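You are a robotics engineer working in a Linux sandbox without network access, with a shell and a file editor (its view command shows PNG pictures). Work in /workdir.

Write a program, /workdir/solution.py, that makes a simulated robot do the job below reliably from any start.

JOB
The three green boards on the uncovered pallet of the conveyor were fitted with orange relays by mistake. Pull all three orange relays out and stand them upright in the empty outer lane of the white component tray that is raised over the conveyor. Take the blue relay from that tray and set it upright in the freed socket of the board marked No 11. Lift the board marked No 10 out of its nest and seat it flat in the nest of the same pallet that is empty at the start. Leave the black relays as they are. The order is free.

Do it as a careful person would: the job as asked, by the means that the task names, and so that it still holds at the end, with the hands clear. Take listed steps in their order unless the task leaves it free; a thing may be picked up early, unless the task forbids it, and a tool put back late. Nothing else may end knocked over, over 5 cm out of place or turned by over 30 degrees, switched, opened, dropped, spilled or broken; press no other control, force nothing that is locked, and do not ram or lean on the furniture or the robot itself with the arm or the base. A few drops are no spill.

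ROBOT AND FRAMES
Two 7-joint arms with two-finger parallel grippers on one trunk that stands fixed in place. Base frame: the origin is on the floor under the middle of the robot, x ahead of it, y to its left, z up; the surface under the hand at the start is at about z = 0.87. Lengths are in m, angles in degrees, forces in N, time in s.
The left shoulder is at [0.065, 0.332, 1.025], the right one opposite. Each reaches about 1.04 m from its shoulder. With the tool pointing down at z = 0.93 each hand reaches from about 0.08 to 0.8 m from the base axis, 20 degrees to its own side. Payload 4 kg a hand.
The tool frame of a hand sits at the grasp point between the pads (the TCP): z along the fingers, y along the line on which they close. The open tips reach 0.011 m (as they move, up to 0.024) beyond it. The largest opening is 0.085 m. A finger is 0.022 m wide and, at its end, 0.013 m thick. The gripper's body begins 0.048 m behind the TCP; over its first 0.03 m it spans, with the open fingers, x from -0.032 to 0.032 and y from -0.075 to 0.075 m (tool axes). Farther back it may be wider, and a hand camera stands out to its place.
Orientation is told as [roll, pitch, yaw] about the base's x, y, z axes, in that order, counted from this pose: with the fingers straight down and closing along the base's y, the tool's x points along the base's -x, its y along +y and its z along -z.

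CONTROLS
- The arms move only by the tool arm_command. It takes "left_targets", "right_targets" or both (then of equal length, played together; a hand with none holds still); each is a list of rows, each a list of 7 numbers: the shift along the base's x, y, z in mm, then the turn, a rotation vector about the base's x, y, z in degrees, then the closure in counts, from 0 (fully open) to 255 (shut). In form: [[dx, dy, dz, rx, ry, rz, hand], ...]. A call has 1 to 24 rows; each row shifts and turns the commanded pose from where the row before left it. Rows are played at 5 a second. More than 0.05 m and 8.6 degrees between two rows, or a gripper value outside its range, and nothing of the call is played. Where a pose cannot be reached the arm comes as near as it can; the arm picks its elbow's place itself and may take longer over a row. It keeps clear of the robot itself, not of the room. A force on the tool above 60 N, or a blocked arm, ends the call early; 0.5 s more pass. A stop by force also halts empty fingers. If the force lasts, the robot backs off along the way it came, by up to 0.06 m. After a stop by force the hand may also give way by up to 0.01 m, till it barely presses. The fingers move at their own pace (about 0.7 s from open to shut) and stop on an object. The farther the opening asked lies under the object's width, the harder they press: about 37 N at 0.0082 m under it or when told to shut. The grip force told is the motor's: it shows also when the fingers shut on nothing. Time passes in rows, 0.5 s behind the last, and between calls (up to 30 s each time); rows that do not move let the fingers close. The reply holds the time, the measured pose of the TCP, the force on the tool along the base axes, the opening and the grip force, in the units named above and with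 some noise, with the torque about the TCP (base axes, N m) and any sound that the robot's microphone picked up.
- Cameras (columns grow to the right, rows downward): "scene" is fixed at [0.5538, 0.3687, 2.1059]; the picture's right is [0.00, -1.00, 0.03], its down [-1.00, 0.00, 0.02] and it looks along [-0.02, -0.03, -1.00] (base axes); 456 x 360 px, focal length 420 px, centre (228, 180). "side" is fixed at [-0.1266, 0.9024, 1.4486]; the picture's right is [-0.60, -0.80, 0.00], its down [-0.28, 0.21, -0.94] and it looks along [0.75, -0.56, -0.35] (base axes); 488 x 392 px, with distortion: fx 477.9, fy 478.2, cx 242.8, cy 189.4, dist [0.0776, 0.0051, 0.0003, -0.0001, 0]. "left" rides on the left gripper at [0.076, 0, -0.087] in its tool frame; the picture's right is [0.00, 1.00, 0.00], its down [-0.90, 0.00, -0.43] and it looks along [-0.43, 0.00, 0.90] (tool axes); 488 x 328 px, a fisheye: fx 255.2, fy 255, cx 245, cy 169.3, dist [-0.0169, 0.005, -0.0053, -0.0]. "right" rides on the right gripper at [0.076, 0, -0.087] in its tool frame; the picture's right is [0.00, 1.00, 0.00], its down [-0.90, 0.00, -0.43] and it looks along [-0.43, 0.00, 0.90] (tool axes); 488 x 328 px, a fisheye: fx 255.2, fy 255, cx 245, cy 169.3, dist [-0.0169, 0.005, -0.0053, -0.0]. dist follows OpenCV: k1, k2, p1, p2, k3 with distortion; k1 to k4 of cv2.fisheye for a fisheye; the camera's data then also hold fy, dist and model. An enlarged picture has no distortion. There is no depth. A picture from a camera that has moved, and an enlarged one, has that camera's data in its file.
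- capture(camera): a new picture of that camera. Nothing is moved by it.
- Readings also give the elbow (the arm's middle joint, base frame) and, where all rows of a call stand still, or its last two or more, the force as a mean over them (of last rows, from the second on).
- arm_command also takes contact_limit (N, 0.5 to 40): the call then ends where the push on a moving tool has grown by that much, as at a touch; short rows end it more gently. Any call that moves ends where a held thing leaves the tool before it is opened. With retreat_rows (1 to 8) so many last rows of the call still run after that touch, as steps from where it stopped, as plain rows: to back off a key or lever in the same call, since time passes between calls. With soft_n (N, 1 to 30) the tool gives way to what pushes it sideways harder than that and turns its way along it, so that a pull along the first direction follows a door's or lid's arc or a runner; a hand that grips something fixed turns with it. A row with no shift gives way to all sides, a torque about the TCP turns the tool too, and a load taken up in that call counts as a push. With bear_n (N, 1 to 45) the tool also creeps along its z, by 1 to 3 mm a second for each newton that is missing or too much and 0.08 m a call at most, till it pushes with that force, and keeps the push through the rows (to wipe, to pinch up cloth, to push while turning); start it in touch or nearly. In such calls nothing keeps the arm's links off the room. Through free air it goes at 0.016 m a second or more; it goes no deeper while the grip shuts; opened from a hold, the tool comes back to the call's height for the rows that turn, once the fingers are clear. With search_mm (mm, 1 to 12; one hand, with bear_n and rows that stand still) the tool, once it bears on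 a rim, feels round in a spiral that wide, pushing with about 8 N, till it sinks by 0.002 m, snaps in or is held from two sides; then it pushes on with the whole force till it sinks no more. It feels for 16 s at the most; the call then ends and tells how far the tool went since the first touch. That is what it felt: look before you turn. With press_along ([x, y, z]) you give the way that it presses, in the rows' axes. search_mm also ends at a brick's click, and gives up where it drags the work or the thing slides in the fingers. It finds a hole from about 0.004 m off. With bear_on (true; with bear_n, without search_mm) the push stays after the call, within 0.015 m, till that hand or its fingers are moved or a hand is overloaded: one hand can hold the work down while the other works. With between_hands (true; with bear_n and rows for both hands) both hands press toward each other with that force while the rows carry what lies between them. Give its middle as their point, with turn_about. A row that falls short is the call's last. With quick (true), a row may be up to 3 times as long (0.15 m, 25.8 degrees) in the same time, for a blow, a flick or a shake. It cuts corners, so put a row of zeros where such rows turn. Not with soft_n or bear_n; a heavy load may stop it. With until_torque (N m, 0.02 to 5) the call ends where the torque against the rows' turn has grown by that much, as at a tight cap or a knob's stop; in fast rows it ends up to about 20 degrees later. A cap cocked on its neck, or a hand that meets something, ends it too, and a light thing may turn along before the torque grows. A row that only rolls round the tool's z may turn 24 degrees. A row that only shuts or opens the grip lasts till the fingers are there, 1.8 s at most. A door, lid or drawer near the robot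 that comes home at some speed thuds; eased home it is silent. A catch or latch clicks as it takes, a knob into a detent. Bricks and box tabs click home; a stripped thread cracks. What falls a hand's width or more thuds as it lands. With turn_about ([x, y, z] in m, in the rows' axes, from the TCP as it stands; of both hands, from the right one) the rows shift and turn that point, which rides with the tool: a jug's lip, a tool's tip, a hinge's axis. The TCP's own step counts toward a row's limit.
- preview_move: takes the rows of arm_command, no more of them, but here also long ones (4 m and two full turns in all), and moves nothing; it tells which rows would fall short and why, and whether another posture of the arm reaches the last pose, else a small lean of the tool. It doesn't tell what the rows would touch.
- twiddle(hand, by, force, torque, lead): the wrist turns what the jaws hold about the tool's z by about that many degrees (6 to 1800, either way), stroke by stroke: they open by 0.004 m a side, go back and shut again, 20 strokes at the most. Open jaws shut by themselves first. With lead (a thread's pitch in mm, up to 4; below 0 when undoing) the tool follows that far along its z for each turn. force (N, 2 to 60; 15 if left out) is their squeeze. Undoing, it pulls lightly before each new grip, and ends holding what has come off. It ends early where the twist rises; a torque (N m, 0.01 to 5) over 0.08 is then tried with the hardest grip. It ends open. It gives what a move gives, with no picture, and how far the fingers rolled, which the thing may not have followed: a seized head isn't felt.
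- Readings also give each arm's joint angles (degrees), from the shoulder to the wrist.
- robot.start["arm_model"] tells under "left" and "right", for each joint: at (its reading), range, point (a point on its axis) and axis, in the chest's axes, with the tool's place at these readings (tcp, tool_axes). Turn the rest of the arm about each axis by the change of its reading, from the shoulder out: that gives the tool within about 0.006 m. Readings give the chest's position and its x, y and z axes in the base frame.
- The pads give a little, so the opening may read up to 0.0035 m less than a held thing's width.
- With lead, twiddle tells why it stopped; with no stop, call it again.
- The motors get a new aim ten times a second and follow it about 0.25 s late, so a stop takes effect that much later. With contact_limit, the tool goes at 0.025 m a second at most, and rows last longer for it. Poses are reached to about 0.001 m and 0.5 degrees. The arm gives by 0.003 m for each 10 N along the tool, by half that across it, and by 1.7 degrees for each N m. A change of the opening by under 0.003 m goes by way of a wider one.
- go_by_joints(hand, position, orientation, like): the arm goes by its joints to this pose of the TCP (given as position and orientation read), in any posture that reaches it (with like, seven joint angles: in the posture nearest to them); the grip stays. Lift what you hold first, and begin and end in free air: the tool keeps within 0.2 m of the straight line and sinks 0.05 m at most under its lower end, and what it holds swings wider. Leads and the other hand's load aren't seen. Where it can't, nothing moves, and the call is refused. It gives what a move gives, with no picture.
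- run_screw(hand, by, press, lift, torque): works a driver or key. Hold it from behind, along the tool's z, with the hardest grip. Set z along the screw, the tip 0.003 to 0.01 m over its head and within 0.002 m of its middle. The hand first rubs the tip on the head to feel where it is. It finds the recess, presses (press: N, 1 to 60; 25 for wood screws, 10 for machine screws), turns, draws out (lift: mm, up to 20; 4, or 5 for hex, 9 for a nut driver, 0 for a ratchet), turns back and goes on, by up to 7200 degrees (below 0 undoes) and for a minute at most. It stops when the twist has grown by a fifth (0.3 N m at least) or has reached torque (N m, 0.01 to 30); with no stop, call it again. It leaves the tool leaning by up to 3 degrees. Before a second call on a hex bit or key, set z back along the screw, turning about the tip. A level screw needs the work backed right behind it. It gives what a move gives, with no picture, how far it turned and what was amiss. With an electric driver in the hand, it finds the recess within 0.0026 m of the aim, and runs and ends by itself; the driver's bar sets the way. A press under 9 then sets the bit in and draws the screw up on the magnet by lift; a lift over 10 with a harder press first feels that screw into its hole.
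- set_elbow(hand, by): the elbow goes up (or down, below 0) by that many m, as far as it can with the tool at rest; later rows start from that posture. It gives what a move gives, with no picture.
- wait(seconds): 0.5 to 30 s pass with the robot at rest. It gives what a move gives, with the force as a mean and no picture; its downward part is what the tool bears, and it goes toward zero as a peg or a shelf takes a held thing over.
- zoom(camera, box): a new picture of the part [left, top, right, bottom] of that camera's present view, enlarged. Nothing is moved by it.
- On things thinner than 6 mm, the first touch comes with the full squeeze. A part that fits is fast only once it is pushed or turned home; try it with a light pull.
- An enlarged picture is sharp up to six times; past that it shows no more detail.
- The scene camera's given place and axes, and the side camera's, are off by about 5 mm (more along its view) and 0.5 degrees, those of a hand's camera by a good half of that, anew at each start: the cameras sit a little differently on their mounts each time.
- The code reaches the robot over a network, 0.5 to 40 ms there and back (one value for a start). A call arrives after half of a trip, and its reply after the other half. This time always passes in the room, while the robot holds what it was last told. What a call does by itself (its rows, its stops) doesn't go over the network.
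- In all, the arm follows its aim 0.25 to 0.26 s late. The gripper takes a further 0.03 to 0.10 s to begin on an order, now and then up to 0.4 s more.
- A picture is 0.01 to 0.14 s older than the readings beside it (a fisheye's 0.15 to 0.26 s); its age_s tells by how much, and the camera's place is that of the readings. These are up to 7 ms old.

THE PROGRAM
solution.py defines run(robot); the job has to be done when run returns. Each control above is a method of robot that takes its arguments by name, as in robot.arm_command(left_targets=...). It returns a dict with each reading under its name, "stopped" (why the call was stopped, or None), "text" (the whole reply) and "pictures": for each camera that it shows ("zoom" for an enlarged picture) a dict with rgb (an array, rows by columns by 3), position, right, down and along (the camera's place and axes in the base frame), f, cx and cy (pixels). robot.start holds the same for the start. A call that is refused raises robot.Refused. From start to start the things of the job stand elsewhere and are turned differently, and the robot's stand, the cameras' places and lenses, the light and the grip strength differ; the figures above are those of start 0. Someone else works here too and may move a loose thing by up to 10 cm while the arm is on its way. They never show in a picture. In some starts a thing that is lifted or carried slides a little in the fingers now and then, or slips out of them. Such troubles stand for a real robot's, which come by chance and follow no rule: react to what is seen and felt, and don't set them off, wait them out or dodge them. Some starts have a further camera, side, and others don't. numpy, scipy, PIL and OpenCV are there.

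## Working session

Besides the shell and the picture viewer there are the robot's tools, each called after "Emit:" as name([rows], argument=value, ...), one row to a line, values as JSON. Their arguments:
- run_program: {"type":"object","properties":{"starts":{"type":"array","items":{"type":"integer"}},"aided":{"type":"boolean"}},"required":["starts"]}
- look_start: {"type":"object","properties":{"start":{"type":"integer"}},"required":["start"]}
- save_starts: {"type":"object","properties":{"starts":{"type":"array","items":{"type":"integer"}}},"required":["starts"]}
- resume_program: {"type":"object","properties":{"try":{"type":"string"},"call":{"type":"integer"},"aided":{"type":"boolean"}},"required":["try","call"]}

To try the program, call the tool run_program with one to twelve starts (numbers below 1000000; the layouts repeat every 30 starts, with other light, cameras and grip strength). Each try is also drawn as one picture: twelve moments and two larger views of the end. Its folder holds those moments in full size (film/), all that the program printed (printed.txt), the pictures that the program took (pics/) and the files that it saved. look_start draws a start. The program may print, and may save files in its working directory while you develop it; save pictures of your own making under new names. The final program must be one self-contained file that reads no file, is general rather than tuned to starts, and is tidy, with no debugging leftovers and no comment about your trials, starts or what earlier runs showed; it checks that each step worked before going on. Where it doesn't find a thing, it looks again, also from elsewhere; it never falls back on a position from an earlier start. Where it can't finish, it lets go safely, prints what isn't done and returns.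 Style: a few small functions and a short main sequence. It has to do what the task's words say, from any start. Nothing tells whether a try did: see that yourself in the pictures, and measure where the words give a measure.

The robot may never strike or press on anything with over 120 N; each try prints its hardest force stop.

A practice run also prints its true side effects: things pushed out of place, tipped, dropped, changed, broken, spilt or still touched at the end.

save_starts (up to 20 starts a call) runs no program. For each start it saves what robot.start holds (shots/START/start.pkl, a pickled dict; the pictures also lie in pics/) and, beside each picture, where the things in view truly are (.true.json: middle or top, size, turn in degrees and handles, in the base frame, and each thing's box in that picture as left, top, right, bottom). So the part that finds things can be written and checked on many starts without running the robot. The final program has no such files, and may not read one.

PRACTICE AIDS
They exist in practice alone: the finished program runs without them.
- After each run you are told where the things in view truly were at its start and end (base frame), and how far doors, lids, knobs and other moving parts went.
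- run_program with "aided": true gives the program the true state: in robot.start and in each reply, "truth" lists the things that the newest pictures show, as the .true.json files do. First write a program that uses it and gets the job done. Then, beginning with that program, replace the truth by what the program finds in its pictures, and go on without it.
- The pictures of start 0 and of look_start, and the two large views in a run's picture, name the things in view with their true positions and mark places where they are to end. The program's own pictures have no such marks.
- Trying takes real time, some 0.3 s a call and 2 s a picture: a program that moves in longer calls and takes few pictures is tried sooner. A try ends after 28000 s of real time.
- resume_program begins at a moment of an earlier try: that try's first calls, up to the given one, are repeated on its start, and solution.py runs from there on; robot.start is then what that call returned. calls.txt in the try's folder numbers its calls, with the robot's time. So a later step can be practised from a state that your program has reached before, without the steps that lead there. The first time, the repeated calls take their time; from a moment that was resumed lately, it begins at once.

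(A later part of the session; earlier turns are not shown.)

```bash
cd /workdir && cat -n main.py | sed -n 1,430p
```

```text
     1	"""Swap the relays on a conveyor pallet and move one board, with the left arm and its hand camera.
     2	
     3	Poses are 4 x 4 matrices in the base frame (m, degrees). The hand's frame has its origin at the
     4	TCP, z up along the fingers, y along the closing line and x toward the camera.
     5	"""
     6	from contextlib import suppress
     7	from itertools import product
     8	
     9	import cv2
    10	import numpy as np
    11	from scipy.optimize import least_squares
    12	from scipy.spatial.transform import Rotation
    13	
    14	
    15	class Trouble(Exception):
    16	    """A step did not work out."""
    17	
    18	
    19	class OutOfReach(Trouble):
    20	    """The arm fell short of a pose."""
    21	
    22	
    23	# ---------------------------------------------------------------- geometry
    24	
    25	def frame(rotation, position):
    26	    T = np.eye(4)
    27	    T[:3, :3], T[:3, 3] = rotation.as_matrix(), position
    28	    return T
    29	
    30	
    31	def pose(x=0.0, y=0.0, z=0.0, yaw=0.0, lean=0.0, roll=0.0):
    32	    """A pose; a positive lean raises its x axis."""
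    33	    return frame(Rotation.from_euler("xyz", [roll, -lean, yaw], degrees=True), (x, y, z))
    34	
    35	
    36	def numbers_of(T):
    37	    """The arguments of pose() that give T."""
    38	    roll, pitch, yaw = Rotation.from_matrix(T[:3, :3]).as_euler("xyz", degrees=True)
    39	    return np.r_[T[:3, 3], yaw, -pitch, roll]
    40	
    41	
    42	def turn_between(a, b):
    43	    return Rotation.from_matrix(b[:3, :3] @ a[:3, :3].T).as_rotvec(degrees=True)
    44	
    45	
    46	def twist(v):
    47	    """The small motion given by a shift in mm and a rotation vector in degrees."""
    48	    return frame(Rotation.from_rotvec(v[3:], degrees=True), np.asarray(v[:3]) / 1000)
    49	
    50	
    51	def apply(T, points):
    52	    return np.asarray(points) @ T[:3, :3].T + T[:3, 3]
    53	
    54	
    55	def between(a, b):
    56	    """Pose b as seen from pose a."""
    57	    return np.linalg.inv(a) @ b
    58	
    59	
    60	def yaw_of(T):
    61	    return np.degrees(np.arctan2(T[1, 0], T[0, 0]))
    62	
    63	
    64	def tilt_of(T):
    65	    return np.degrees(np.arccos(np.clip(T[2, 2], -1, 1)))
    66	
    67	
    68	def apart(a, b):
    69	    """The level distance between two poses."""
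    70	    return np.linalg.norm(a[:2, 3] - b[:2, 3])
    71	
    72	
    73	def raised(T, by):
    74	    return pose(z=by) @ T
    75	
    76	
    77	def flat(T, z):
    78	    return pose(*T[:2, 3], z, yaw_of(T))
    79	
    80	
    81	def solve(misfit, spread):
    82	    """Robust least squares over parameters that are expected within `spread` of zero."""
    83	    spread = np.array(spread, float)
    84	    return least_squares(lambda x: np.r_[misfit(x), 0.3 * x / spread], np.zeros(len(spread)),
    85	                         loss="soft_l1", f_scale=0.5).x
    86	
    87	
    88	# ---------------------------------------------------------------- the parts and the gripper
    89	
    90	PALLET_HEIGHT, TRAY_HEIGHT = 0.933, 1.064           # planes to search in; both are then measured
    91	RELAY = np.array([0.050, 0.032, 0.030])
    92	EDGE_RADIUS = 0.0011
    93	CORNERS = np.array(list(product((-1, 1), repeat=3))) * (RELAY / 2 - EDGE_RADIUS)
    94	TAB_ROWS = [pose(0, side * y, z, roll=side * roll)  # on the sides and underneath, z out of the relay
    95	            for side in (1, -1) for y, z, roll in ((0.016, -0.0103, -90), (0.013, -0.015, 180))]
    96	MARKS = np.array([[x, y, 0] for x in (-0.054, 0.054) for y in (-0.074, 0.074)])
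    97	NESTS = np.array([[x, y] for y in (0.0933, -0.0933) for x in (0.0747, -0.0747)])
    98	SOCKET = pose(0.002, 0.052, 0.0152)                 # a seated relay, on the board
    99	LABEL = pose(-0.0542, -0.054)
   100	LANE_PITCH = 0.112
   101	OUTER_LANE = pose(0, -LANE_PITCH / 2, RELAY[2] / 2)                     # a relay there, seen from the tray
   102	LANE_HALF = (0.147, 0.036)
   103	SLOTS = [0.033, -0.037, -0.107, *np.arange(-0.115, 0.12, 0.005)]        # along the lane, the best first
   104	COUNTS = {"orange": 3, "blue": 1}
   105	TINTS = {"orange": (15, 42, 0.45), "blue": (205, 240, 0.25)}     # range of hue, least saturation
   106	
   107	LEAN = 30
   108	BOARD_GRIP = pose(-0.0435, -0.012, 0.0297)          # across the two front capacitors
   109	BOARD_GRIP_WIDTH = 0.0437
   110	CAMERA = pose(0.0764, 0, 0.0875, yaw=-90) @ pose(roll=180 - 25.5)
   111	HAND_OUTLINE = np.array([[x, side * y, z] for side in (1, -1) for x, y, z in (
   112	    (0.011, 0.045, -0.02), (-0.011, 0.045, -0.02), (0.032, 0.075, 0.06), (-0.032, 0.075, 0.06), (0.1, 0.03, 0.09),
   113	    (0.11, 0.04, 0.17), (0, 0.055, 0.16), (-0.055, 0, 0.16), (0, 0.06, 0.27), (-0.06, 0, 0.27))])
   114	READY = pose(0.5, 0.27, 1.19, lean=LEAN)
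   115	READY_JOINTS = [0, 10, 0, 90, 0, 60, 0]
   116	
   117	
   118	def board_pattern(x, y):
   119	    return (abs(x) < 0.059) & (abs(y) < 0.079)
   120	
   121	
   122	def pallet_pattern(x, y):
   123	    return board_pattern(abs(x) - NESTS[0, 0], abs(y) - NESTS[0, 1])
   124	
   125	
   126	def tray_pattern(x, y):
   127	    return (abs(x) < 0.155) & (abs(abs(y - 0.002) - LANE_PITCH / 2) < 0.042)
   128	
   129	
   130	# ---------------------------------------------------------------- pictures
   131	
   132	class View:
   133	    """A picture and the pose of its camera (x right, y down, z along the view)."""
   134	
   135	    def __init__(self, picture, camera=None):
   136	        self.lens, self.camera = picture, camera
   137	        if camera is None:
   138	            self.camera = np.eye(4)
   139	            self.camera[:3] = np.column_stack([picture[k] for k in ("right", "down", "along", "position")])
   140	        self.rgb = np.array(picture["rgb"], np.float32, order="C")
   141	
   142	    def project(self, points, nudge=np.eye(4)):
   143	        x, y, z = np.moveaxis(apply(np.linalg.inv(self.camera @ nudge), points), -1, 0)
   144	        scale = 1 / np.maximum(z, 1e-3)
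   145	        if self.lens.get("model") == "fisheye":
   146	            r = np.hypot(x, y) + 1e-9
   147	            angle = np.arctan2(r, z)
   148	            scale = angle * np.polyval([*self.lens["dist"][::-1], 1], angle ** 2) / r
   149	        f = self.lens["f"]
   150	        return np.stack([f * x * scale + self.lens["cx"], self.lens.get("fy", f) * y * scale + self.lens["cy"]], -1)
   151	
   152	    def sample(self, pixels):
   153	        return cv2.remap(self.rgb, (pixels - 0.5).astype(np.float32), None, cv2.INTER_LINEAR)
   154	
   155	    def plan(self, T, half, step):
   156	        """The picture laid onto T's x-y plane: rows run along x, columns along y."""
   157	        return self.sample(self.project(apply(T, grid(half, step))))
   158	
   159	    def without(self, relays, growth):
   160	        """Paint over relays that are known, so that they are not taken for another."""
   161	        for relay in relays:
   162	            if between(self.camera, relay)[2, 3] > 0.05:
   163	                pixels = np.int32(self.project(apply(relay, CORNERS * growth)))
   164	                cv2.fillConvexPoly(self.rgb, cv2.convexHull(pixels), (128, 128, 128))
   165	        return self
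   166	
   167	
   168	def grid(half, step):
   169	    xs, ys = (np.arange(-round(h / step), round(h / step) + 1) * step for h in half)
   170	    return np.stack(np.meshgrid(xs, ys, [0.0], indexing="ij"), -1)[:, :, 0]
   171	
   172	
   173	def relay_mask(rgb, colour):
   174	    hue, saturation, value = cv2.split(cv2.cvtColor(rgb, cv2.COLOR_RGB2HSV))
   175	    low, high, least = TINTS[colour]
   176	    return (hue > low) & (hue < high) & (saturation > least) & (saturation * value > 20)
   177	
   178	
   179	def greenness(rgb):
   180	    """High on a board, its parts included. A channel difference holds up under glare."""
   181	    green = np.clip((rgb[..., 1] - rgb[..., 0] - 5) / 12, 0, 1)
   182	    return cv2.morphologyEx(np.maximum(green, relay_mask(rgb, "orange")), cv2.MORPH_CLOSE, np.ones((7, 7)))
   183	
   184	
   185	def whiteness(rgb):
   186	    return rgb.min(-1) / 255
   187	
   188	
   189	def peak(score):
   190	    """The best score and its place in pixels from the middle."""
   191	    i, j = np.unravel_index(np.argmax(score), score.shape)
   192	    at = np.array([i, j], float)
   193	    for axis, line in enumerate((score[max(i - 1, 0):i + 2, j], score[i, max(j - 1, 0):j + 2])):
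   194	        if len(line) == 3:
   195	            at[axis] += 0.5 * (line[2] - line[0]) / (2 * line[1] - line[0] - line[2] + 1e-9)
   196	    return float(score[i, j]), at - (np.array(score.shape) - 1) / 2
   197	
   198	
   199	def best_match(image, template):
   200	    """Score and place of the best correlation. A faint chequer keeps blank parts from scoring."""
   201	    chequer = 0.03 * (np.indices(image.shape).sum(0) % 2)
   202	    return peak(cv2.matchTemplate(np.float32(image + chequer), np.float32(template), cv2.TM_CCOEFF_NORMED))
   203	
   204	
   205	def find_pattern(view, measure, pattern, half, around, reach, yaws):
   206	    """The best match of a flat pattern near a pose, as (score, pose)."""
   207	    step = 0.002
   208	    template = pattern(*np.moveaxis(grid(half, step)[..., :2], -1, 0))
   209	    matches = []
   210	    for yaw in yaws:
   211	        turned = around @ pose(yaw=yaw)
   212	        seen = measure(view.plan(turned, np.add(half, reach), step))
   213	        score, at = best_match(seen, template)
   214	        matches.append((score, turned @ pose(*at * step)))
   215	    return max(matches, key=lambda match: match[0])
   216	
   217	
   218	def find_pallet(view):
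   219	    score, pallet = find_pattern(view, greenness, pallet_pattern, (0.15, 0.19), pose(0.6, 0.2, PALLET_HEIGHT),
   220	                                 (0.25, 0.5), (-6, 0, 6))
   221	    return pallet if score > 0.45 else None
   222	
   223	
   224	def find_tray(view, around, reach, yaws=(0,)):
   225	    score, tray = find_pattern(view, whiteness, tray_pattern, (0.19, 0.125), around, reach, yaws)
   226	    return tray if score > 0.4 else None
   227	
   228	
   229	def find_board(view, around, reach, turn=12):
   230	    score, board = find_pattern(view, greenness, board_pattern, (0.072, 0.092), around, reach, range(-turn, turn + 1, 3))
   231	    return board if score > 0.6 else None
   232	
   233	
   234	def find_blobs(view, colour, around, half, step=0.001):
   235	    """The poses of relay-sized patches of a colour in the plane of `around`, nearest first."""
   236	    seen = np.uint8(relay_mask(view.plan(around, half, step), colour))
   237	    blobs = []
   238	    for contour in cv2.findContours(seen, cv2.RETR_EXTERNAL, cv2.CHAIN_APPROX_SIMPLE)[0]:
   239	        if 0.0004 < cv2.contourArea(contour) * step ** 2 < 0.008:
   240	            centre, size, angle = cv2.minAreaRect(contour[..., ::-1].copy())
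   241	            yaw = (angle + (90 if size[0] > size[1] else 0)) % 180 - 90
   242	            at = (np.array(centre) - (np.array(seen.shape) - 1) / 2) * step
   243	            blobs.append(around @ pose(*at, yaw=yaw))
   244	    return sorted(blobs, key=lambda blob: apart(blob, around))
   245	
   246	
   247	def find_marks(view, board, reach):
   248	    """The board's round corner marks, as (view, place on the board, pixel)."""
   249	    step = 0.00025
   250	    disc = np.clip((0.003 - np.linalg.norm(grid((0.004, 0.004), step), axis=-1)) / 0.001, 0, 1)
   251	    found = []
   252	    for mark in MARKS:
   253	        patch = view.plan(board @ pose(*mark), (reach + 0.004,) * 2, step)
   254	        score, at = best_match(patch[..., 0] / 255, disc)
   255	        if score > 0.62:
   256	            found.append((view, mark, view.project(apply(board, mark + [*at * step, 0]))))
   257	    return found
   258	
   259	
   260	def mark_errors(marks, board, nudge=np.eye(4)):
   261	    return np.ravel([(view.project(apply(board, mark), nudge) - pixel) * 400 / view.lens["f"]
   262	                     for view, mark, pixel in marks])
   263	
   264	
   265	def fit_board(view, board, reach):
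   266	    """The board's pose from its corner marks, or None."""
   267	    for reach in (reach, 0.003):
   268	        marks = find_marks(view, board, reach)
   269	        if len(marks) < 3:
   270	            return None
   271	        board = board @ twist(solve(lambda x: mark_errors(marks, board @ twist(x)), [20, 20, 10, 3, 3, 10]))
   272	    return board if len(marks) == 4 and abs(mark_errors(marks, board)).max() < 2 else None
   273	
   274	
   275	def read_label(view, board):
   276	    """10 or 11 for a board with that number, else None: told by the text's width and its closed loops."""
   277	    red = view.plan(board @ LABEL, (0.005, 0.012), 0.0001)[..., 0]
   278	    white = np.uint8(red > np.percentile(red, [3, 85]) @ [0.56, 0.44])
   279	    contours, tree = cv2.findContours(white, cv2.RETR_TREE, cv2.CHAIN_APPROX_SIMPLE)
   280	    if tree is None:
   281	        return None
   282	    areas, parents = np.array([cv2.contourArea(contour) for contour in contours]), tree[0, :, 3]
   283	    glyphs = np.flatnonzero((parents == np.argmax(areas)) & (areas > 150))
   284	    if len(glyphs) == 0 or np.ptp(np.concatenate([contours[i] for i in glyphs])[..., 0]) < 132:
   285	        return None
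   286	    return {1: 11, 2: 10}.get(np.count_nonzero(np.isin(parents, glyphs) & (areas > 15)))
   287	
   288	
   289	def find_outline(view, colour, relay, reach):
   290	    """Points on a relay's silhouette, the outward normals, the pixels where its colour ends and if it does."""
   291	    corners = view.project(apply(relay, CORNERS))
   292	    hull = cv2.convexHull(corners.astype(np.float32), returnPoints=False).ravel()
   293	    points, normals = [], []
   294	    for a, b in zip(hull, np.roll(hull, -1)):
   295	        side = corners[b] - corners[a]
   296	        for share in np.linspace(0.06, 0.94, int(np.clip(np.linalg.norm(side) / 8, 1, 60))):
   297	            points.append(CORNERS[a] + share * (CORNERS[b] - CORNERS[a]))
   298	            normals.append([side[1], -side[0]] / np.linalg.norm(side))
   299	    points, normals = np.array(points), np.array(normals)
   300	    pixels = view.project(apply(relay, points))
   301	    rounding = EDGE_RADIUS * view.lens["f"] / np.linalg.norm((view.camera - relay)[:3, 3])
   302	    rgb = view.sample(pixels[:, None] + (np.arange(-reach, reach + 1)[:, None] + rounding) * normals[:, None])
   303	    tint = rgb[..., 0 if colour == "orange" else 2] - rgb[..., 1]
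   304	    fall = -cv2.Sobel(cv2.GaussianBlur(tint, (7, 1), 1.5), -1, 1, 0, ksize=1)
   305	    strength, at = map(np.array, zip(*(peak(line[None]) for line in fall)))
   306	    clear = strength > max(3, 0.3 * np.percentile(strength, 75))
   307	    return points, normals, pixels + at[:, 1:] * normals, clear
   308	
   309	
   310	def fit_relay(views, colour, relay, spread, hand=None):
   311	    """Fit a relay to its outline. Gives the share of the outline that agrees, and the pose."""
   312	    for reach in (40, 15, 8):
   313	        outlines = [find_outline(view, colour, relay, reach) for view in views]
   314	        clear = np.concatenate([outline[3] for outline in outlines])
   315	        if hand is not None:                            # the pads hide the middle
   316	            clear &= abs(apply(between(hand, relay), outlines[0][0])[:, 0]) > 0.014
   317	
   318	        def misfit(x):
   319	            return np.concatenate([np.sum((view.project(apply(relay @ twist(x), points)) - pixels) * normals, 1)
   320	                                   for view, (points, normals, pixels, _) in zip(views, outlines)])[clear]
   321	        relay = relay @ twist(solve(misfit, spread))
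   322	    return np.sum(abs(misfit(np.zeros(6))) < 1.5) / len(clear), relay
   323	
   324	
   325	def tab_evidence(views, colour, relay):
   326	    """Counts the rows of metal tabs that are seen where this pose has them, less those that are missing."""
   327	    evidence = 0
   328	    for view in views:
   329	        for row in TAB_ROWS:
   330	            eye = between(relay @ row, view.camera)[:3, 3]
   331	            if eye[2] > 0.3 * np.linalg.norm(eye):
   332	                shares = [relay_mask(view.plan(relay @ row @ pose(x), (0.0015, 0.001), 0.0005), colour).mean()
   333	                          for x in np.linspace(-0.0172, 0.0172, 5)]
   334	                if min(shares[1::2]) > 0.4:
   335	                    evidence += 1 if np.median(shares[::2]) < 0.25 else -1
   336	    return evidence
   337	
   338	
   339	def fit_upright(view, colour, relay):
   340	    """The pose of a relay that stands about where it is thought to, or None."""
   341	    share, relay = fit_relay([view], colour, relay, [9, 9, 9, 3, 3, 9])
   342	    tabs = [tab_evidence([view], colour, relay @ pose(roll=roll)) for roll in (0, 90, 180, 270)]
   343	    return relay if share > 0.7 and tilt_of(relay) < 6 and np.argmax(tabs) == 0 else None
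   344	
   345	
   346	def fit_fallen(views, colour, spot):
   347	    """The pose of a relay that may lie any way, from several views of it, or None."""
   348	    ways = np.array([f(np.radians(np.arange(0, 360, 20))) for f in (np.cos, np.sin)])
   349	    extents = {}
   350	    for view in views:
   351	        contours = cv2.findContours(np.uint8(relay_mask(view.rgb, colour)), cv2.RETR_EXTERNAL, cv2.CHAIN_APPROX_SIMPLE)[0]
   352	        if contours and cv2.contourArea(patch := max(contours, key=cv2.contourArea)) > 2000:
   353	            extents[view] = (patch[:, 0] @ ways).max(0)
   354	    if len(extents) < 2:
   355	        return None
   356	
   357	    def misfit(relay):
   358	        return np.ravel([(view.project(apply(relay, CORNERS * 1.04)) @ ways).max(0) - extent
   359	                         for view, extent in extents.items()]) / 4
   360	    starts = [spot @ frame(turn, 0) for turn in Rotation.random(16, random_state=0)]
   361	    rough = min((start @ twist(solve(lambda x: misfit(start @ twist(x)), [50] * 3 + [90] * 3)) for start in starts),
   362	                key=lambda relay: abs(misfit(relay)).sum())
   363	    fits = [fit_relay(extents, colour, rough @ pose(roll=roll), [9] * 6) for roll in (0, 90, 180, 270)]
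   364	    share, relay = max(fits, key=lambda fit: tab_evidence(views, colour, fit[1]) + 3 * fit[0])
   365	    return relay if share > 0.25 else None
   366	
   367	
   368	# ---------------------------------------------------------------- holding a relay
   369	
   370	def relay_grips(relay):
   371	    """Ways to hold a relay from above, as (hand pose, the relay's axis that the fingers close along)."""
   372	    for axis, sign, lean in product(range(3), (1, -1), (LEAN, 40, 15, 0, -10)):
   373	        x, y, z = sign * relay[:3, axis]
   374	        across = pose(*relay[:3, 3], yaw=np.degrees(np.arctan2(-x, y)), roll=np.degrees(np.arcsin(z)))
   375	        if abs(z) < 0.6 and abs(yaw_of(across)) < 135:
   376	            yield across @ pose(z=0.008) @ pose(lean=lean) @ pose(z=0.014), axis
   377	
   378	
   379	def upright_lean(held):
   380	    """The hand's lean at which the relay that it holds is most nearly upright."""
   381	    return np.degrees(np.arctan2(held[0, 2], held[2, 2]))
   382	
   383	
   384	def can_place(held):
   385	    """Is a relay held across its width, at a lean that lets the hand stand it anywhere?"""
   386	    return abs(held[1, 1]) > 0.9 and 20 < upright_lean(held) < 45
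   387	
   388	
   389	def righted(held):
   390	    """The held relay over the origin, on its lowest edge, turned as far toward upright as the wrist allows."""
   391	    lean = np.clip(upright_lean(held), -25, 55)
   392	    relay = pose(yaw=-90 if lean > 5 else 90, lean=lean) @ held
   393	    relay[:3, 3] = 0
   394	    return raised(relay, EDGE_RADIUS - apply(relay, CORNERS)[:, 2].min())
   395	
   396	
   397	def grip_cost(grip, relay):
   398	    held, (yaw, lean, roll) = between(grip, relay), numbers_of(grip)[3:]
   399	    detour = 0 if can_place(held) else 45 + tilt_of(righted(held)) - 15 * abs(held[1, 0])
   400	    return detour + abs(roll) + 0.1 * abs(yaw) + 0.2 * abs(lean - LEAN)
   401	
   402	
   403	# ---------------------------------------------------------------- the arm
   404	
   405	class Hand:
   406	    """The left hand: its motion, its fingers and its camera."""
   407	
   408	    def __init__(self, robot):
   409	        self.robot, self.closure, self.mount = robot, 0, CAMERA
   410	        self.lens = robot.start["pictures"]["left"]
   411	        self.note(robot.start)
   412	        self.aim = self.pose
   413	
   414	    def note(self, reply):
   415	        turn = Rotation.from_euler("xyz", reply["left_orientation"], degrees=True)
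   416	        self.pose = frame(turn, reply["left_position"]) @ pose(yaw=180)
   417	        self.width = reply["left_gripper_width"]
   418	
   419	    def go_ready(self):
   420	        self.move(raised(self.aim, max(0, READY[2, 3] - self.aim[2, 3])))
   421	        try:
   422	            self.note(self.robot.go_by_joints(hand="left", position=READY[:3, 3].tolist(),
   423	                                              orientation=[0, LEAN, 180], like=READY_JOINTS))
   424	        except self.robot.Refused as refusal:
   425	            raise Trouble(refusal)
   426	        self.aim = self.pose
   427	
   428	    def rows(self, goals, step, turn=8):
   429	        way = [self.aim]
   430	        for goal in goals:
```

```bash
cd /workdir && cat -n main.py | sed -n 430,900p
```

```text
   430	        for goal in goals:
   431	            start, end = numbers_of(way[-1]), numbers_of(goal)
   432	            count = int(max(np.linalg.norm((end - start)[:3]) / step, abs(end - start)[3:].sum() / turn)) + 1
   433	            way += [pose(*numbers) for numbers in np.linspace(start, end, count + 1)[1:]]
   434	        return [[*(1000 * (b - a)[:3, 3]).tolist(), *turn_between(a, b).tolist(), self.closure]
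   435	                for a, b in zip(way, way[1:])]
   436	
   437	    def reaches(self, *goals):
   438	        return "fall short" not in self.robot.preview_move(left_targets=self.rows(goals, 0.2, 30))["text"]
   439	
   440	    def move(self, *goals, step=0.048, **touch):
   441	        """Pass through the poses. True if a touch that was asked for ended the move."""
   442	        rows = self.rows(goals, step)
   443	        for first in range(0, len(rows), 24):
   444	            reply = self.robot.arm_command(left_targets=rows[first:first + 24], **touch)
   445	            self.note(reply)
   446	            if reply["stopped"] or "out of reach" in reply["text"]:
   447	                self.aim = self.pose
   448	                if touch and "was asked" in reply["text"]:
   449	                    return True
   450	                raise Trouble(reply["stopped"]) if reply["stopped"] else OutOfReach("a pose is out of reach")
   451	        self.aim = goals[-1]
   452	        return False
   453	
   454	    def align(self, point=(0, 0, 0), within=0.0005):
   455	        """Trim the pose till a point that rides with the hand is where it was sent."""
   456	        goal = self.aim
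   457	        for _ in range(8):
   458	            miss = apply(goal, point) - apply(self.pose, point)
   459	            if abs(miss[:2]).max() < within and abs(miss[2]) < 0.0015:
   460	                return
   461	            self.move(pose(*0.6 * miss) @ goal)
   462	            self.aim = goal
   463	
   464	    def open(self, width):
   465	        closure = int(np.interp(width, [0, 0.047, 0.0585, 0.085], [255, 115, 80, 0]))
   466	        if closure != self.closure:
   467	            self.closure = closure
   468	            self.move(self.aim)
   469	
   470	    def look(self, points=None):
   471	        """A picture taken at rest; with points, enlarged on the part that holds them."""
   472	        self.move(self.aim)
   473	        camera = self.pose @ self.mount
   474	        if points is None:
   475	            return View(self.robot.capture(camera="left")["pictures"]["left"], camera)
   476	        pixels = View(self.lens, camera).project(points)
   477	        size = self.lens["rgb"].shape[1::-1]
   478	        half = min(np.ptp(pixels, axis=0).max() / 2 + 14, size[1] / 2)
   479	        middle = np.clip((pixels.min(0) + pixels.max(0)) / 2, half, np.subtract(size, half))
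   480	        box = np.r_[middle - half, middle + half].round().astype(int).tolist()
   481	        return View(self.robot.zoom(camera="left", box=box)["pictures"]["zoom"], camera)
   482	
   483	
   484	# ---------------------------------------------------------------- the work
   485	
   486	class Cell:
   487	    """What is known of the cell, and the steps of the job."""
   488	
   489	    def __init__(self, robot):
   490	        self.robot, self.hand = robot, Hand(robot)
   491	        self.pallet = self.tray = self.nest = None
   492	        self.boards = {}
   493	        self.surveyed = self.board_placed = False
   494	        self.placed = []                                # (colour, pose) of the relays that stand right
   495	        self.loose = []                                 # (colour, rough pose) of the others
   496	        self.bad_grips = []
   497	        self.viewpoint = (0, 0)                         # shifts the camera, to look from elsewhere
   498	
   499	    # getting about
   500	
   501	    def by_tray(self, T):
   502	        return T[1, 3] > self.tray[1, 3] - 0.27
   503	
   504	    def over(self, T, clearance=0.09):
   505	        """The pose raised, if need be, to a clearance over the pallet or the tray."""
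   506	        return raised(T, max(0, (self.tray if self.by_tray(T) else self.pallet)[2, 3] + clearance - T[2, 3]))
   507	
   508	    def way_to(self, goal, clearance=0.09):
   509	        """Up, across and down to a pose. The climb to the tray's height is made over the pallet."""
   510	        way = [self.over(self.hand.aim, clearance), self.over(goal, clearance), goal]
   511	        if self.by_tray(way[0]) != self.by_tray(goal):
   512	            x = max(way[:2], key=self.by_tray)[0, 3]
   513	            way.insert(1, pose(max(0.57, x), self.pallet[1, 3] + 0.14, self.tray[2, 3] + 0.09, lean=LEAN))
   514	        return way
   515	
   516	    def hover(self, T, height, yaw=0, lean=LEAN):
   517	        """Bring the camera to that height over a place, or near it, with the fingers out of its way."""
   518	        turned = pose(yaw=yaw, lean=lean)
   519	        goal = pose(*T[:3, 3] + [*self.viewpoint, height] - apply(turned, self.hand.mount[:3, 3])) @ turned
   520	        goal[1, 3] = max(goal[1, 3], self.pallet[1, 3] - 0.2)      # the cell's side wall
   521	        with suppress(OutOfReach):
   522	            self.hand.move(*self.way_to(self.over(goal, 0.065), 0.08))
   523	        self.hand.open(0.085)
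   524	
   525	    # finding things
   526	
   527	    def overviews(self):
   528	        yield View(self.robot.capture(camera="scene")["pictures"]["scene"])
   529	        self.hand.go_ready()
   530	        for y in (0, 0.25):
   531	            self.hand.move(pose(0.05, y, 0.03) @ READY)
   532	            yield self.hand.look()
   533	
   534	    def survey(self):
   535	        """Find the pallet and the tray from above, then measure them with the hand camera."""
   536	        pallet = tray = None
   537	        for view in self.overviews():
   538	            pallet = find_pallet(view) if pallet is None else pallet
   539	            if pallet is not None:
   540	                tray = find_tray(view, flat(pallet @ pose(y=0.3), TRAY_HEIGHT), (0.12, 0.6), range(-6, 7, 2))
   541	                if tray is not None:
   542	                    break
   543	        else:
   544	            raise Trouble("the pallet or the tray is not in view")
   545	        self.pallet, self.tray = pallet, tray
   546	        self.hand.go_ready()
   547	        self.measure_pallet()
   548	        self.hover(tray @ pose(-0.02), 0.25)
   549	        tray = find_tray(self.hand.look(), pose(*tray[:3, 3], yaw_of(self.pallet)), (0.05, 0.05))
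   550	        if tray is None:
   551	            raise Trouble("the tray is not in view")
   552	        self.tray, self.surveyed = tray, True
   553	
   554	    def measure_pallet(self):
   555	        """Find the boards, fit the camera's mount to their marks, read their labels and place the empty nest."""
   556	        boards, views = [], []
   557	        for side in (1, -1):
   558	            self.hover(self.pallet @ pose(y=side * 0.093), 0.27, lean=22)
   559	            views.append(self.hand.look())
   560	            boards += [find_board(views[-1], self.pallet @ pose(x, side * 0.093), (0.05, 0.05))
   561	                       for x in (-0.075, 0.075)]
   562	        boards = [board for board in boards if board is not None]
   563	        if len(boards) != 3:
   564	            raise Trouble(f"{len(boards)} boards are in view instead of three")
   565	        for yaw, lean, back in ((60, 15, 0), (0, 0, -0.1), (-60, 15, 0), (0, 35, 0.02)):
   566	            self.hover(self.pallet @ pose(-back), 0.25, yaw, lean)
   567	            views.append(self.hand.look())
   568	        for reach in (0.009, 0.003):
   569	            boards = self.calibrate(views, boards, reach)
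   570	        numbers = []
   571	        for board in boards:
   572	            self.hover(board @ LABEL @ pose(0.035), 0.18)
   573	            numbers.append(read_label(self.hand.look(apply(board @ LABEL, MARKS / 6)), board))
   574	        if set(numbers) != {None, 10, 11}:
   575	            raise Trouble("the labels No 10 and No 11 could not be read")
   576	        self.boards = dict(zip(numbers, boards))
   577	        corner, *others = sorted(boards, key=lambda a: sum(apart(a, b) for b in boards))
   578	        self.nest = others[0] @ pose(*apply(np.linalg.inv(corner), others[1][:3, 3]))
   579	        self.pallet = flat(pose(*(others[0][:3, 3] + others[1][:3, 3]) / 2, yaw_of(corner)), corner[2, 3])
   580	
   581	    def calibrate(self, views, boards, reach):
   582	        """Fit the camera's mount and the boards' poses together."""
   583	        marks = [sum((find_marks(view, board, reach) for view in views), []) for board in boards]
   584	        if min(map(len, marks)) < 8:
   585	            raise Trouble("too few corner marks are in view")
   586	
   587	        def moved(x):
   588	            return [board @ twist([dx, dy, x[6], 0, 0, turn]) for board, (dx, dy, turn) in zip(boards, x[7:].reshape(3, 3))]
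   589	        x = solve(lambda x: np.concatenate([mark_errors(m, b, twist(x[:6])) for m, b in zip(marks, moved(x))]),
   590	                  [5] * 3 + [1] * 3 + [10] * 10)
   591	        self.hand.mount = self.hand.mount @ twist(x[:6])
   592	        for view in views:
   593	            view.camera = view.camera @ twist(x[:6])
   594	        return moved(x)
   595	
   596	    def locate_board(self, number):
   597	        """Measure a board from close by, wherever it lies now."""
   598	        for x, y, height in ((0, 0, 0.22), (0.03, 0.02, 0.24), (-0.03, -0.02, 0.24), (0.06, 0, 0.27)):
   599	            around = flat(self.boards[number], self.pallet[2, 3])
   600	            self.hover(around @ pose(x, y), height, lean=20)
   601	            rough = find_board(self.hand.look(), around, (0.09, 0.06), 24)
   602	            if rough is not None:
   603	                self.boards[number] = rough
   604	                board = fit_board(self.hand.look(apply(rough, MARKS)), rough, 0.008)
   605	                if board is not None:
   606	                    self.boards[number] = board
   607	                    return board
   608	        raise Trouble(f"board No {number} is not in view")
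   609	
   610	    def known_relays(self):
   611	        return [relay for _, relay in self.placed + self.loose]
   612	
   613	    def missing(self):
   614	        """The colour of each relay that is not accounted for."""
   615	        known = [colour for colour, _ in self.placed + self.loose]
   616	        return [colour for colour, count in COUNTS.items() for _ in range(count - known.count(colour))]
   617	
   618	    def find_relays(self):
   619	        """Look over the pallet, the conveyor beside it and the white lanes; again from elsewhere if need be."""
   620	        places = [self.pallet @ pose(y=y) for y in (-0.07, 0.12, 0.27)]
   621	        places += [self.tray @ pose(y=y * LANE_PITCH / 2) for y in (-1, 1)]
   622	        for x, place in product((-0.04, 0.04), places):
   623	            if self.missing():
   624	                self.hover(place @ pose(x), 0.24)
   625	                view = self.hand.look().without(self.known_relays(), 1.5)
   626	                for colour in set(self.missing()):
   627	                    self.loose += [(colour, raised(blob, -RELAY[2] / 2))
   628	                                   for blob in find_blobs(view, colour, raised(place, RELAY[2]), (0.23, 0.17))
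   629	                                   if np.all(abs(between(place, blob)[:2, 3]) < (0.2, 0.13))]
   630	
   631	    def look_at_relay(self, spot, growth):
   632	        view = self.hand.look(apply(spot, CORNERS * growth))
   633	        return view.without([other for other in self.known_relays() if apart(other, spot) > 0.02], 1.2)
   634	
   635	    def locate_relay(self, colour, spot):
   636	        """Measure the relay that is nearest to a spot: from straight above, and from around if it has fallen."""
   637	        for _ in range(4):
   638	            top = flat(spot, spot[2, 3] + RELAY[2] / 2)
   639	            self.hover(top, 0.17)
   640	            blobs = find_blobs(self.hand.look().without(self.known_relays(), 1.2), colour, top, (0.14, 0.12))
   641	            if not blobs:
   642	                raise Trouble("it is not where it was")
   643	            spot = raised(blobs[0], -RELAY[2] / 2)
   644	            if apart(spot, top) < 0.008:
   645	                break
   646	        views = [self.look_at_relay(spot, 1.3)]
   647	        relay = fit_upright(views[0], colour, spot)
   648	        if relay is None:
   649	            for x, y in ((-0.05, 0.07), (-0.06, -0.06), (0.04, -0.07)):
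   650	                self.hover(pose(x, y) @ spot, 0.185, lean=25)
   651	                views.append(self.look_at_relay(pose(*spot[:3, 3]), (1.7, 2.7, 2.5)))
   652	            relay = fit_fallen(views, colour, spot)
   653	        if relay is None:
   654	            raise Trouble("it cannot be told how it lies")
   655	        return relay
   656	
   657	    # handling things
   658	
   659	    def take(self, grip, opening, width):
   660	        """Come down on a thing, square to the closing line, and close the fingers on it."""
   661	        hand = self.hand
   662	        near = grip @ pose(lean=-numbers_of(grip)[4]) @ pose(z=0.03) @ pose(lean=numbers_of(grip)[4])
   663	        hand.move(*self.way_to(self.over(near, 0.075), 0.075))
   664	        hand.open(opening)
   665	        hand.align(within=0.0007)
   666	        touched = hand.move(near, grip, step=0.005, contact_limit=5)
   667	        if touched and hand.pose[2, 3] > grip[2, 3] + 0.007:
   668	            self.bad_grips.append(grip)
   669	            raise Trouble("the fingers touched something on the way down")
   670	        hand.open(0)
   671	        if abs(hand.width - width) > 0.004:
   672	            self.bad_grips.append(grip)
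   673	            hand.open(opening)
   674	            raise Trouble("the grip missed")
   675	
   676	    def carry(self, thing, goal, fit, opening, clearance):
   677	        """Bring the held thing from its pose to the goal and let go. If that fails, put it back."""
   678	        hand, source, width = self.hand, self.hand.aim, self.hand.width
   679	        held = between(hand.pose, thing)
   680	        try:
   681	            hand.move(raised(source, 0.024), step=0.008)
   682	            hand.move(*self.way_to(raised(goal, min(0.035, clearance / 2)) @ np.linalg.inv(held), clearance))
   683	            self.seat(held, goal, fit, width)
   684	        except Trouble:
   685	            if hand.width > width - 0.008:
   686	                with suppress(Trouble):
   687	                    hand.move(*self.way_to(raised(source, 0.03), clearance))
   688	                hand.move(raised(hand.aim, -0.3), step=0.005, contact_limit=4)
   689	            raise
   690	        finally:
   691	            hand.open(opening)
   692	            hand.move(raised(hand.aim, 0.04), step=0.015)
   693	
   694	    def seat(self, held, goal, fit, width):
   695	        """Lower the held thing till it touches; `fit` refines its pose, as it may slide in the fingers."""
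   696	        hand = self.hand
   697	
   698	        def measured():
   699	            thing = fit(hand.pose @ held)
   700	            if hand.width < width - 0.008:
   701	                raise Trouble("it slipped out of the fingers")
   702	            return held if thing is None else between(hand.pose, thing)
   703	        for _ in range(5):
   704	            held = measured()
   705	            above = raised(goal, 0.01) @ np.linalg.inv(held)
   706	            if hand.move(above, step=0.005, contact_limit=6):
   707	                raise Trouble("something is in its place")
   708	            hand.align(held[:3, 3], within=0.0004)
   709	            touched = hand.move(raised(hand.aim, -0.015), step=0.0015, contact_limit=4)
   710	            held = measured()
   711	            if touched and (hand.pose @ held)[2, 3] - goal[2, 3] < 0.0022:
   712	                return
   713	            hand.move(raised(hand.aim, 0.01), step=0.005)
   714	        raise Trouble("it does not seat")
   715	
   716	    def has_room(self, grip):
   717	        """Can the hand come down to a pose past the cell's side wall and the tray's edge and handle?"""
   718	        outline = apply(grip, HAND_OUTLINE)
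   719	        x, y, z = (outline - self.tray[:3, 3]).T
   720	        under_tray = grip[2, 3] < self.tray[2, 3] and np.any((z < 0.05) & (y > np.where(abs(x) < 0.1, -0.195, -0.135)))
   721	        return not under_tray and outline[:, 1].min() > self.pallet[1, 3] - 0.285
   722	
   723	    def choose_grip(self, relay):
   724	        """The best way to hold a relay that is in reach and has not failed already."""
   725	        for grip, axis in sorted(relay_grips(relay), key=lambda way: grip_cost(way[0], relay)):
   726	            failed = any(apart(grip, bad) < 0.012 and np.linalg.norm(turn_between(grip, bad)) < 20
   727	                         for bad in self.bad_grips)
   728	            if self.has_room(grip) and not failed and self.hand.reaches(self.over(grip), grip):
   729	                return grip, axis
   730	        raise Trouble("no grip is left to try")
   731	
   732	    def fit_held(self, colour, guess):
   733	        """A held relay's pose, or None. It can slide over the pads and turn about the closing line."""
   734	        closing = abs(between(guess, self.hand.pose)[:3, 1])
   735	        spread = np.r_[9 - 6 * closing, 0.5 + 8.5 * closing]
   736	        share, relay = fit_relay([self.hand.look(apply(guess, CORNERS * 1.3))], colour, guess, spread, self.hand.pose)
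   737	        return relay if share > 0.25 else None
   738	
   739	    # the steps of the job
   740	
   741	    def socket(self):
   742	        return flat(self.boards[11], self.pallet[2, 3]) @ SOCKET
   743	
   744	    def is_home(self, colour, relay):
   745	        off = between(self.socket() if colour == "blue" else self.tray @ OUTER_LANE, relay)
   746	        room = RELAY[:2] / 2 + 0.002 if colour == "blue" else LANE_HALF
   747	        return np.all(abs(apply(off, CORNERS)[:, :2]) < room) and abs(off[2, 3]) < 0.0035 and tilt_of(relay) < 4
   748	
   749	    def free_home(self, colour):
   750	        if colour == "blue":
   751	            self.locate_board(11)
   752	        for home in [self.socket()] if colour == "blue" else [self.tray @ OUTER_LANE @ pose(x) for x in SLOTS]:
   753	            if all(apart(home, other) > 0.06 for other in self.known_relays()):
   754	                return home
   755	        raise Trouble(f"the {colour} relay's place is not free")
   756	
   757	    def spare_place(self):
   758	        """The floor of the nest that is empty now, where a fallen relay is stood up."""
   759	        empty = max(NESTS, key=lambda nest: min(apart(self.pallet @ pose(*nest), b) for b in self.boards.values()))
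   760	        return self.pallet @ pose(*empty + [-0.015 * np.sign(empty[0]), 0.015], -0.002)
   761	
   762	    def move_relay(self, colour, spot):
   763	        """Bring a relay home; one that can't be held the right way goes by way of the empty nest."""
   764	        home = self.free_home(colour)
   765	        for _ in range(6):
   766	            relay = self.locate_relay(colour, spot)
   767	            if self.is_home(colour, relay):
   768	                self.placed.append((colour, relay))
   769	                return
   770	            grip, axis = self.choose_grip(relay)
   771	            held = between(grip, relay)
   772	            if can_place(held):
   773	                spot = home @ pose(yaw=0 if held[0, 0] > 0 else 180)
   774	            else:
   775	                spot = self.spare_place() @ righted(held)
   776	            self.take(grip, RELAY[axis] + 0.015, RELAY[axis])
   777	            self.carry(relay, spot, lambda guess: self.fit_held(colour, guess), RELAY[axis] + 0.015, 0.09)
   778	        raise Trouble("it does not stand right")
   779	
   780	    def board_is_home(self):
   781	        off = between(self.nest, self.locate_board(10))
   782	        self.board_placed = bool(np.all(abs(off[:3, 3]) < [0.003, 0.003, 0.0015]) and tilt_of(off) < 1.2)
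   783	        return self.board_placed
   784	
   785	    def move_board(self):
   786	        for _ in range(3):
   787	            if self.board_is_home():
   788	                return
   789	            board = self.boards[10]
   790	            if any(min(apart(other, board), apart(other, self.nest)) < 0.09 for other in self.known_relays()):
   791	                raise Trouble("a relay is in the way of board No 10")
   792	            self.take(board @ BOARD_GRIP, 0.0585, BOARD_GRIP_WIDTH)
   793	            try:
   794	                self.carry(board, self.nest, lambda guess: fit_board(self.hand.look(), guess, 0.008), 0.0585, 0.05)
   795	            finally:
   796	                self.boards[10] = self.hand.pose @ np.linalg.inv(BOARD_GRIP)
   797	        raise Trouble("board No 10 does not lie flat")
   798	
   799	    # keeping track
   800	
   801	    def stand_back(self):
   802	        """Go to where the hand is clear of everything and sees both the pallet and the outer lane."""
   803	        self.hover(self.pallet @ pose(-0.06, 0.29), 0.39, lean=25)
   804	
   805	    def still_home(self, colour, relay):
   806	        """Check a placed relay from where the hand is, and from close by if there is doubt."""
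   807	        for close in (False, True):
   808	            if close:
   809	                self.hover(relay, 0.185)
   810	            share, seen = fit_relay([self.look_at_relay(relay, 1.3)], colour, relay, [5, 5, 1, 1, 1, 5])
   811	            if share > 0.5 and self.is_home(colour, seen):
   812	                return True
   813	        return False
   814	
   815	    def board_still_home(self):
   816	        board = find_board(self.hand.look(), self.nest, (0.02, 0.02), 0)
   817	        return (board is not None and apart(board, self.nest) < 0.006) or self.board_is_home()
   818	
   819	    def take_stock(self):
   820	        """Check what was placed and find the other relays; those that can wait come after the blue one."""
   821	        def rank(colour, spot):
   822	            waits = any(apart(spot, board @ SOCKET) < 0.02 for number, board in self.boards.items() if number != 11)
   823	            return 1 if colour == "blue" else 2 * waits
   824	        self.loose = []
   825	        self.stand_back()
   826	        self.board_placed = self.board_placed and self.board_still_home()
   827	        self.placed = [entry for entry in self.placed if self.still_home(*entry)]
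   828	        self.find_relays()
   829	        self.loose.sort(key=lambda entry: rank(*entry))
   830	
   831	    def left_to_do(self):
   832	        jobs = [f"place {'the' if COUNTS[colour] == 1 else 'an'} {colour} relay"
   833	                for colour in [colour for colour, _ in self.loose] + self.missing()]
   834	        return jobs + ([] if self.board_placed else ["seat board No 10 in the empty nest"])
   835	
   836	
   837	def work(cell, tries):
   838	    """One pass over what is left to do; True if there was nothing more to try."""
   839	    def may_try(spot):
   840	        tries.append(spot)
   841	        return sum(apart(spot, other) < 0.02 for other in tries) <= 5
   842	    cell.take_stock()
   843	    finished = True
   844	    for entry in cell.loose:
   845	        if may_try(entry[1]):
   846	            cell.loose, finished = [other for other in cell.loose if other is not entry], False
   847	            cell.move_relay(*entry)
   848	    if not cell.board_placed and may_try(cell.boards[10]):
   849	        finished = False
   850	        cell.move_board()
   851	    return finished
   852	
   853	
   854	def run(robot):
   855	    cell, tries = Cell(robot), []
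   856	    for viewpoint in 4 * [(0.02, 0.015), (-0.02, -0.015), (0, 0), (0.02, -0.015), (-0.02, 0.015)]:
   857	        try:
   858	            if not cell.surveyed:
   859	                cell.survey()
   860	            if work(cell, tries):
   861	                break
   862	        except Trouble as trouble:
   863	            print("Setback:", trouble)
   864	            cell.viewpoint = viewpoint
   865	    if cell.tray is not None:
   866	        with suppress(Trouble):
   867	            cell.stand_back()
   868	    for job in cell.left_to_do():
   869	        print("Not done:", job)
```

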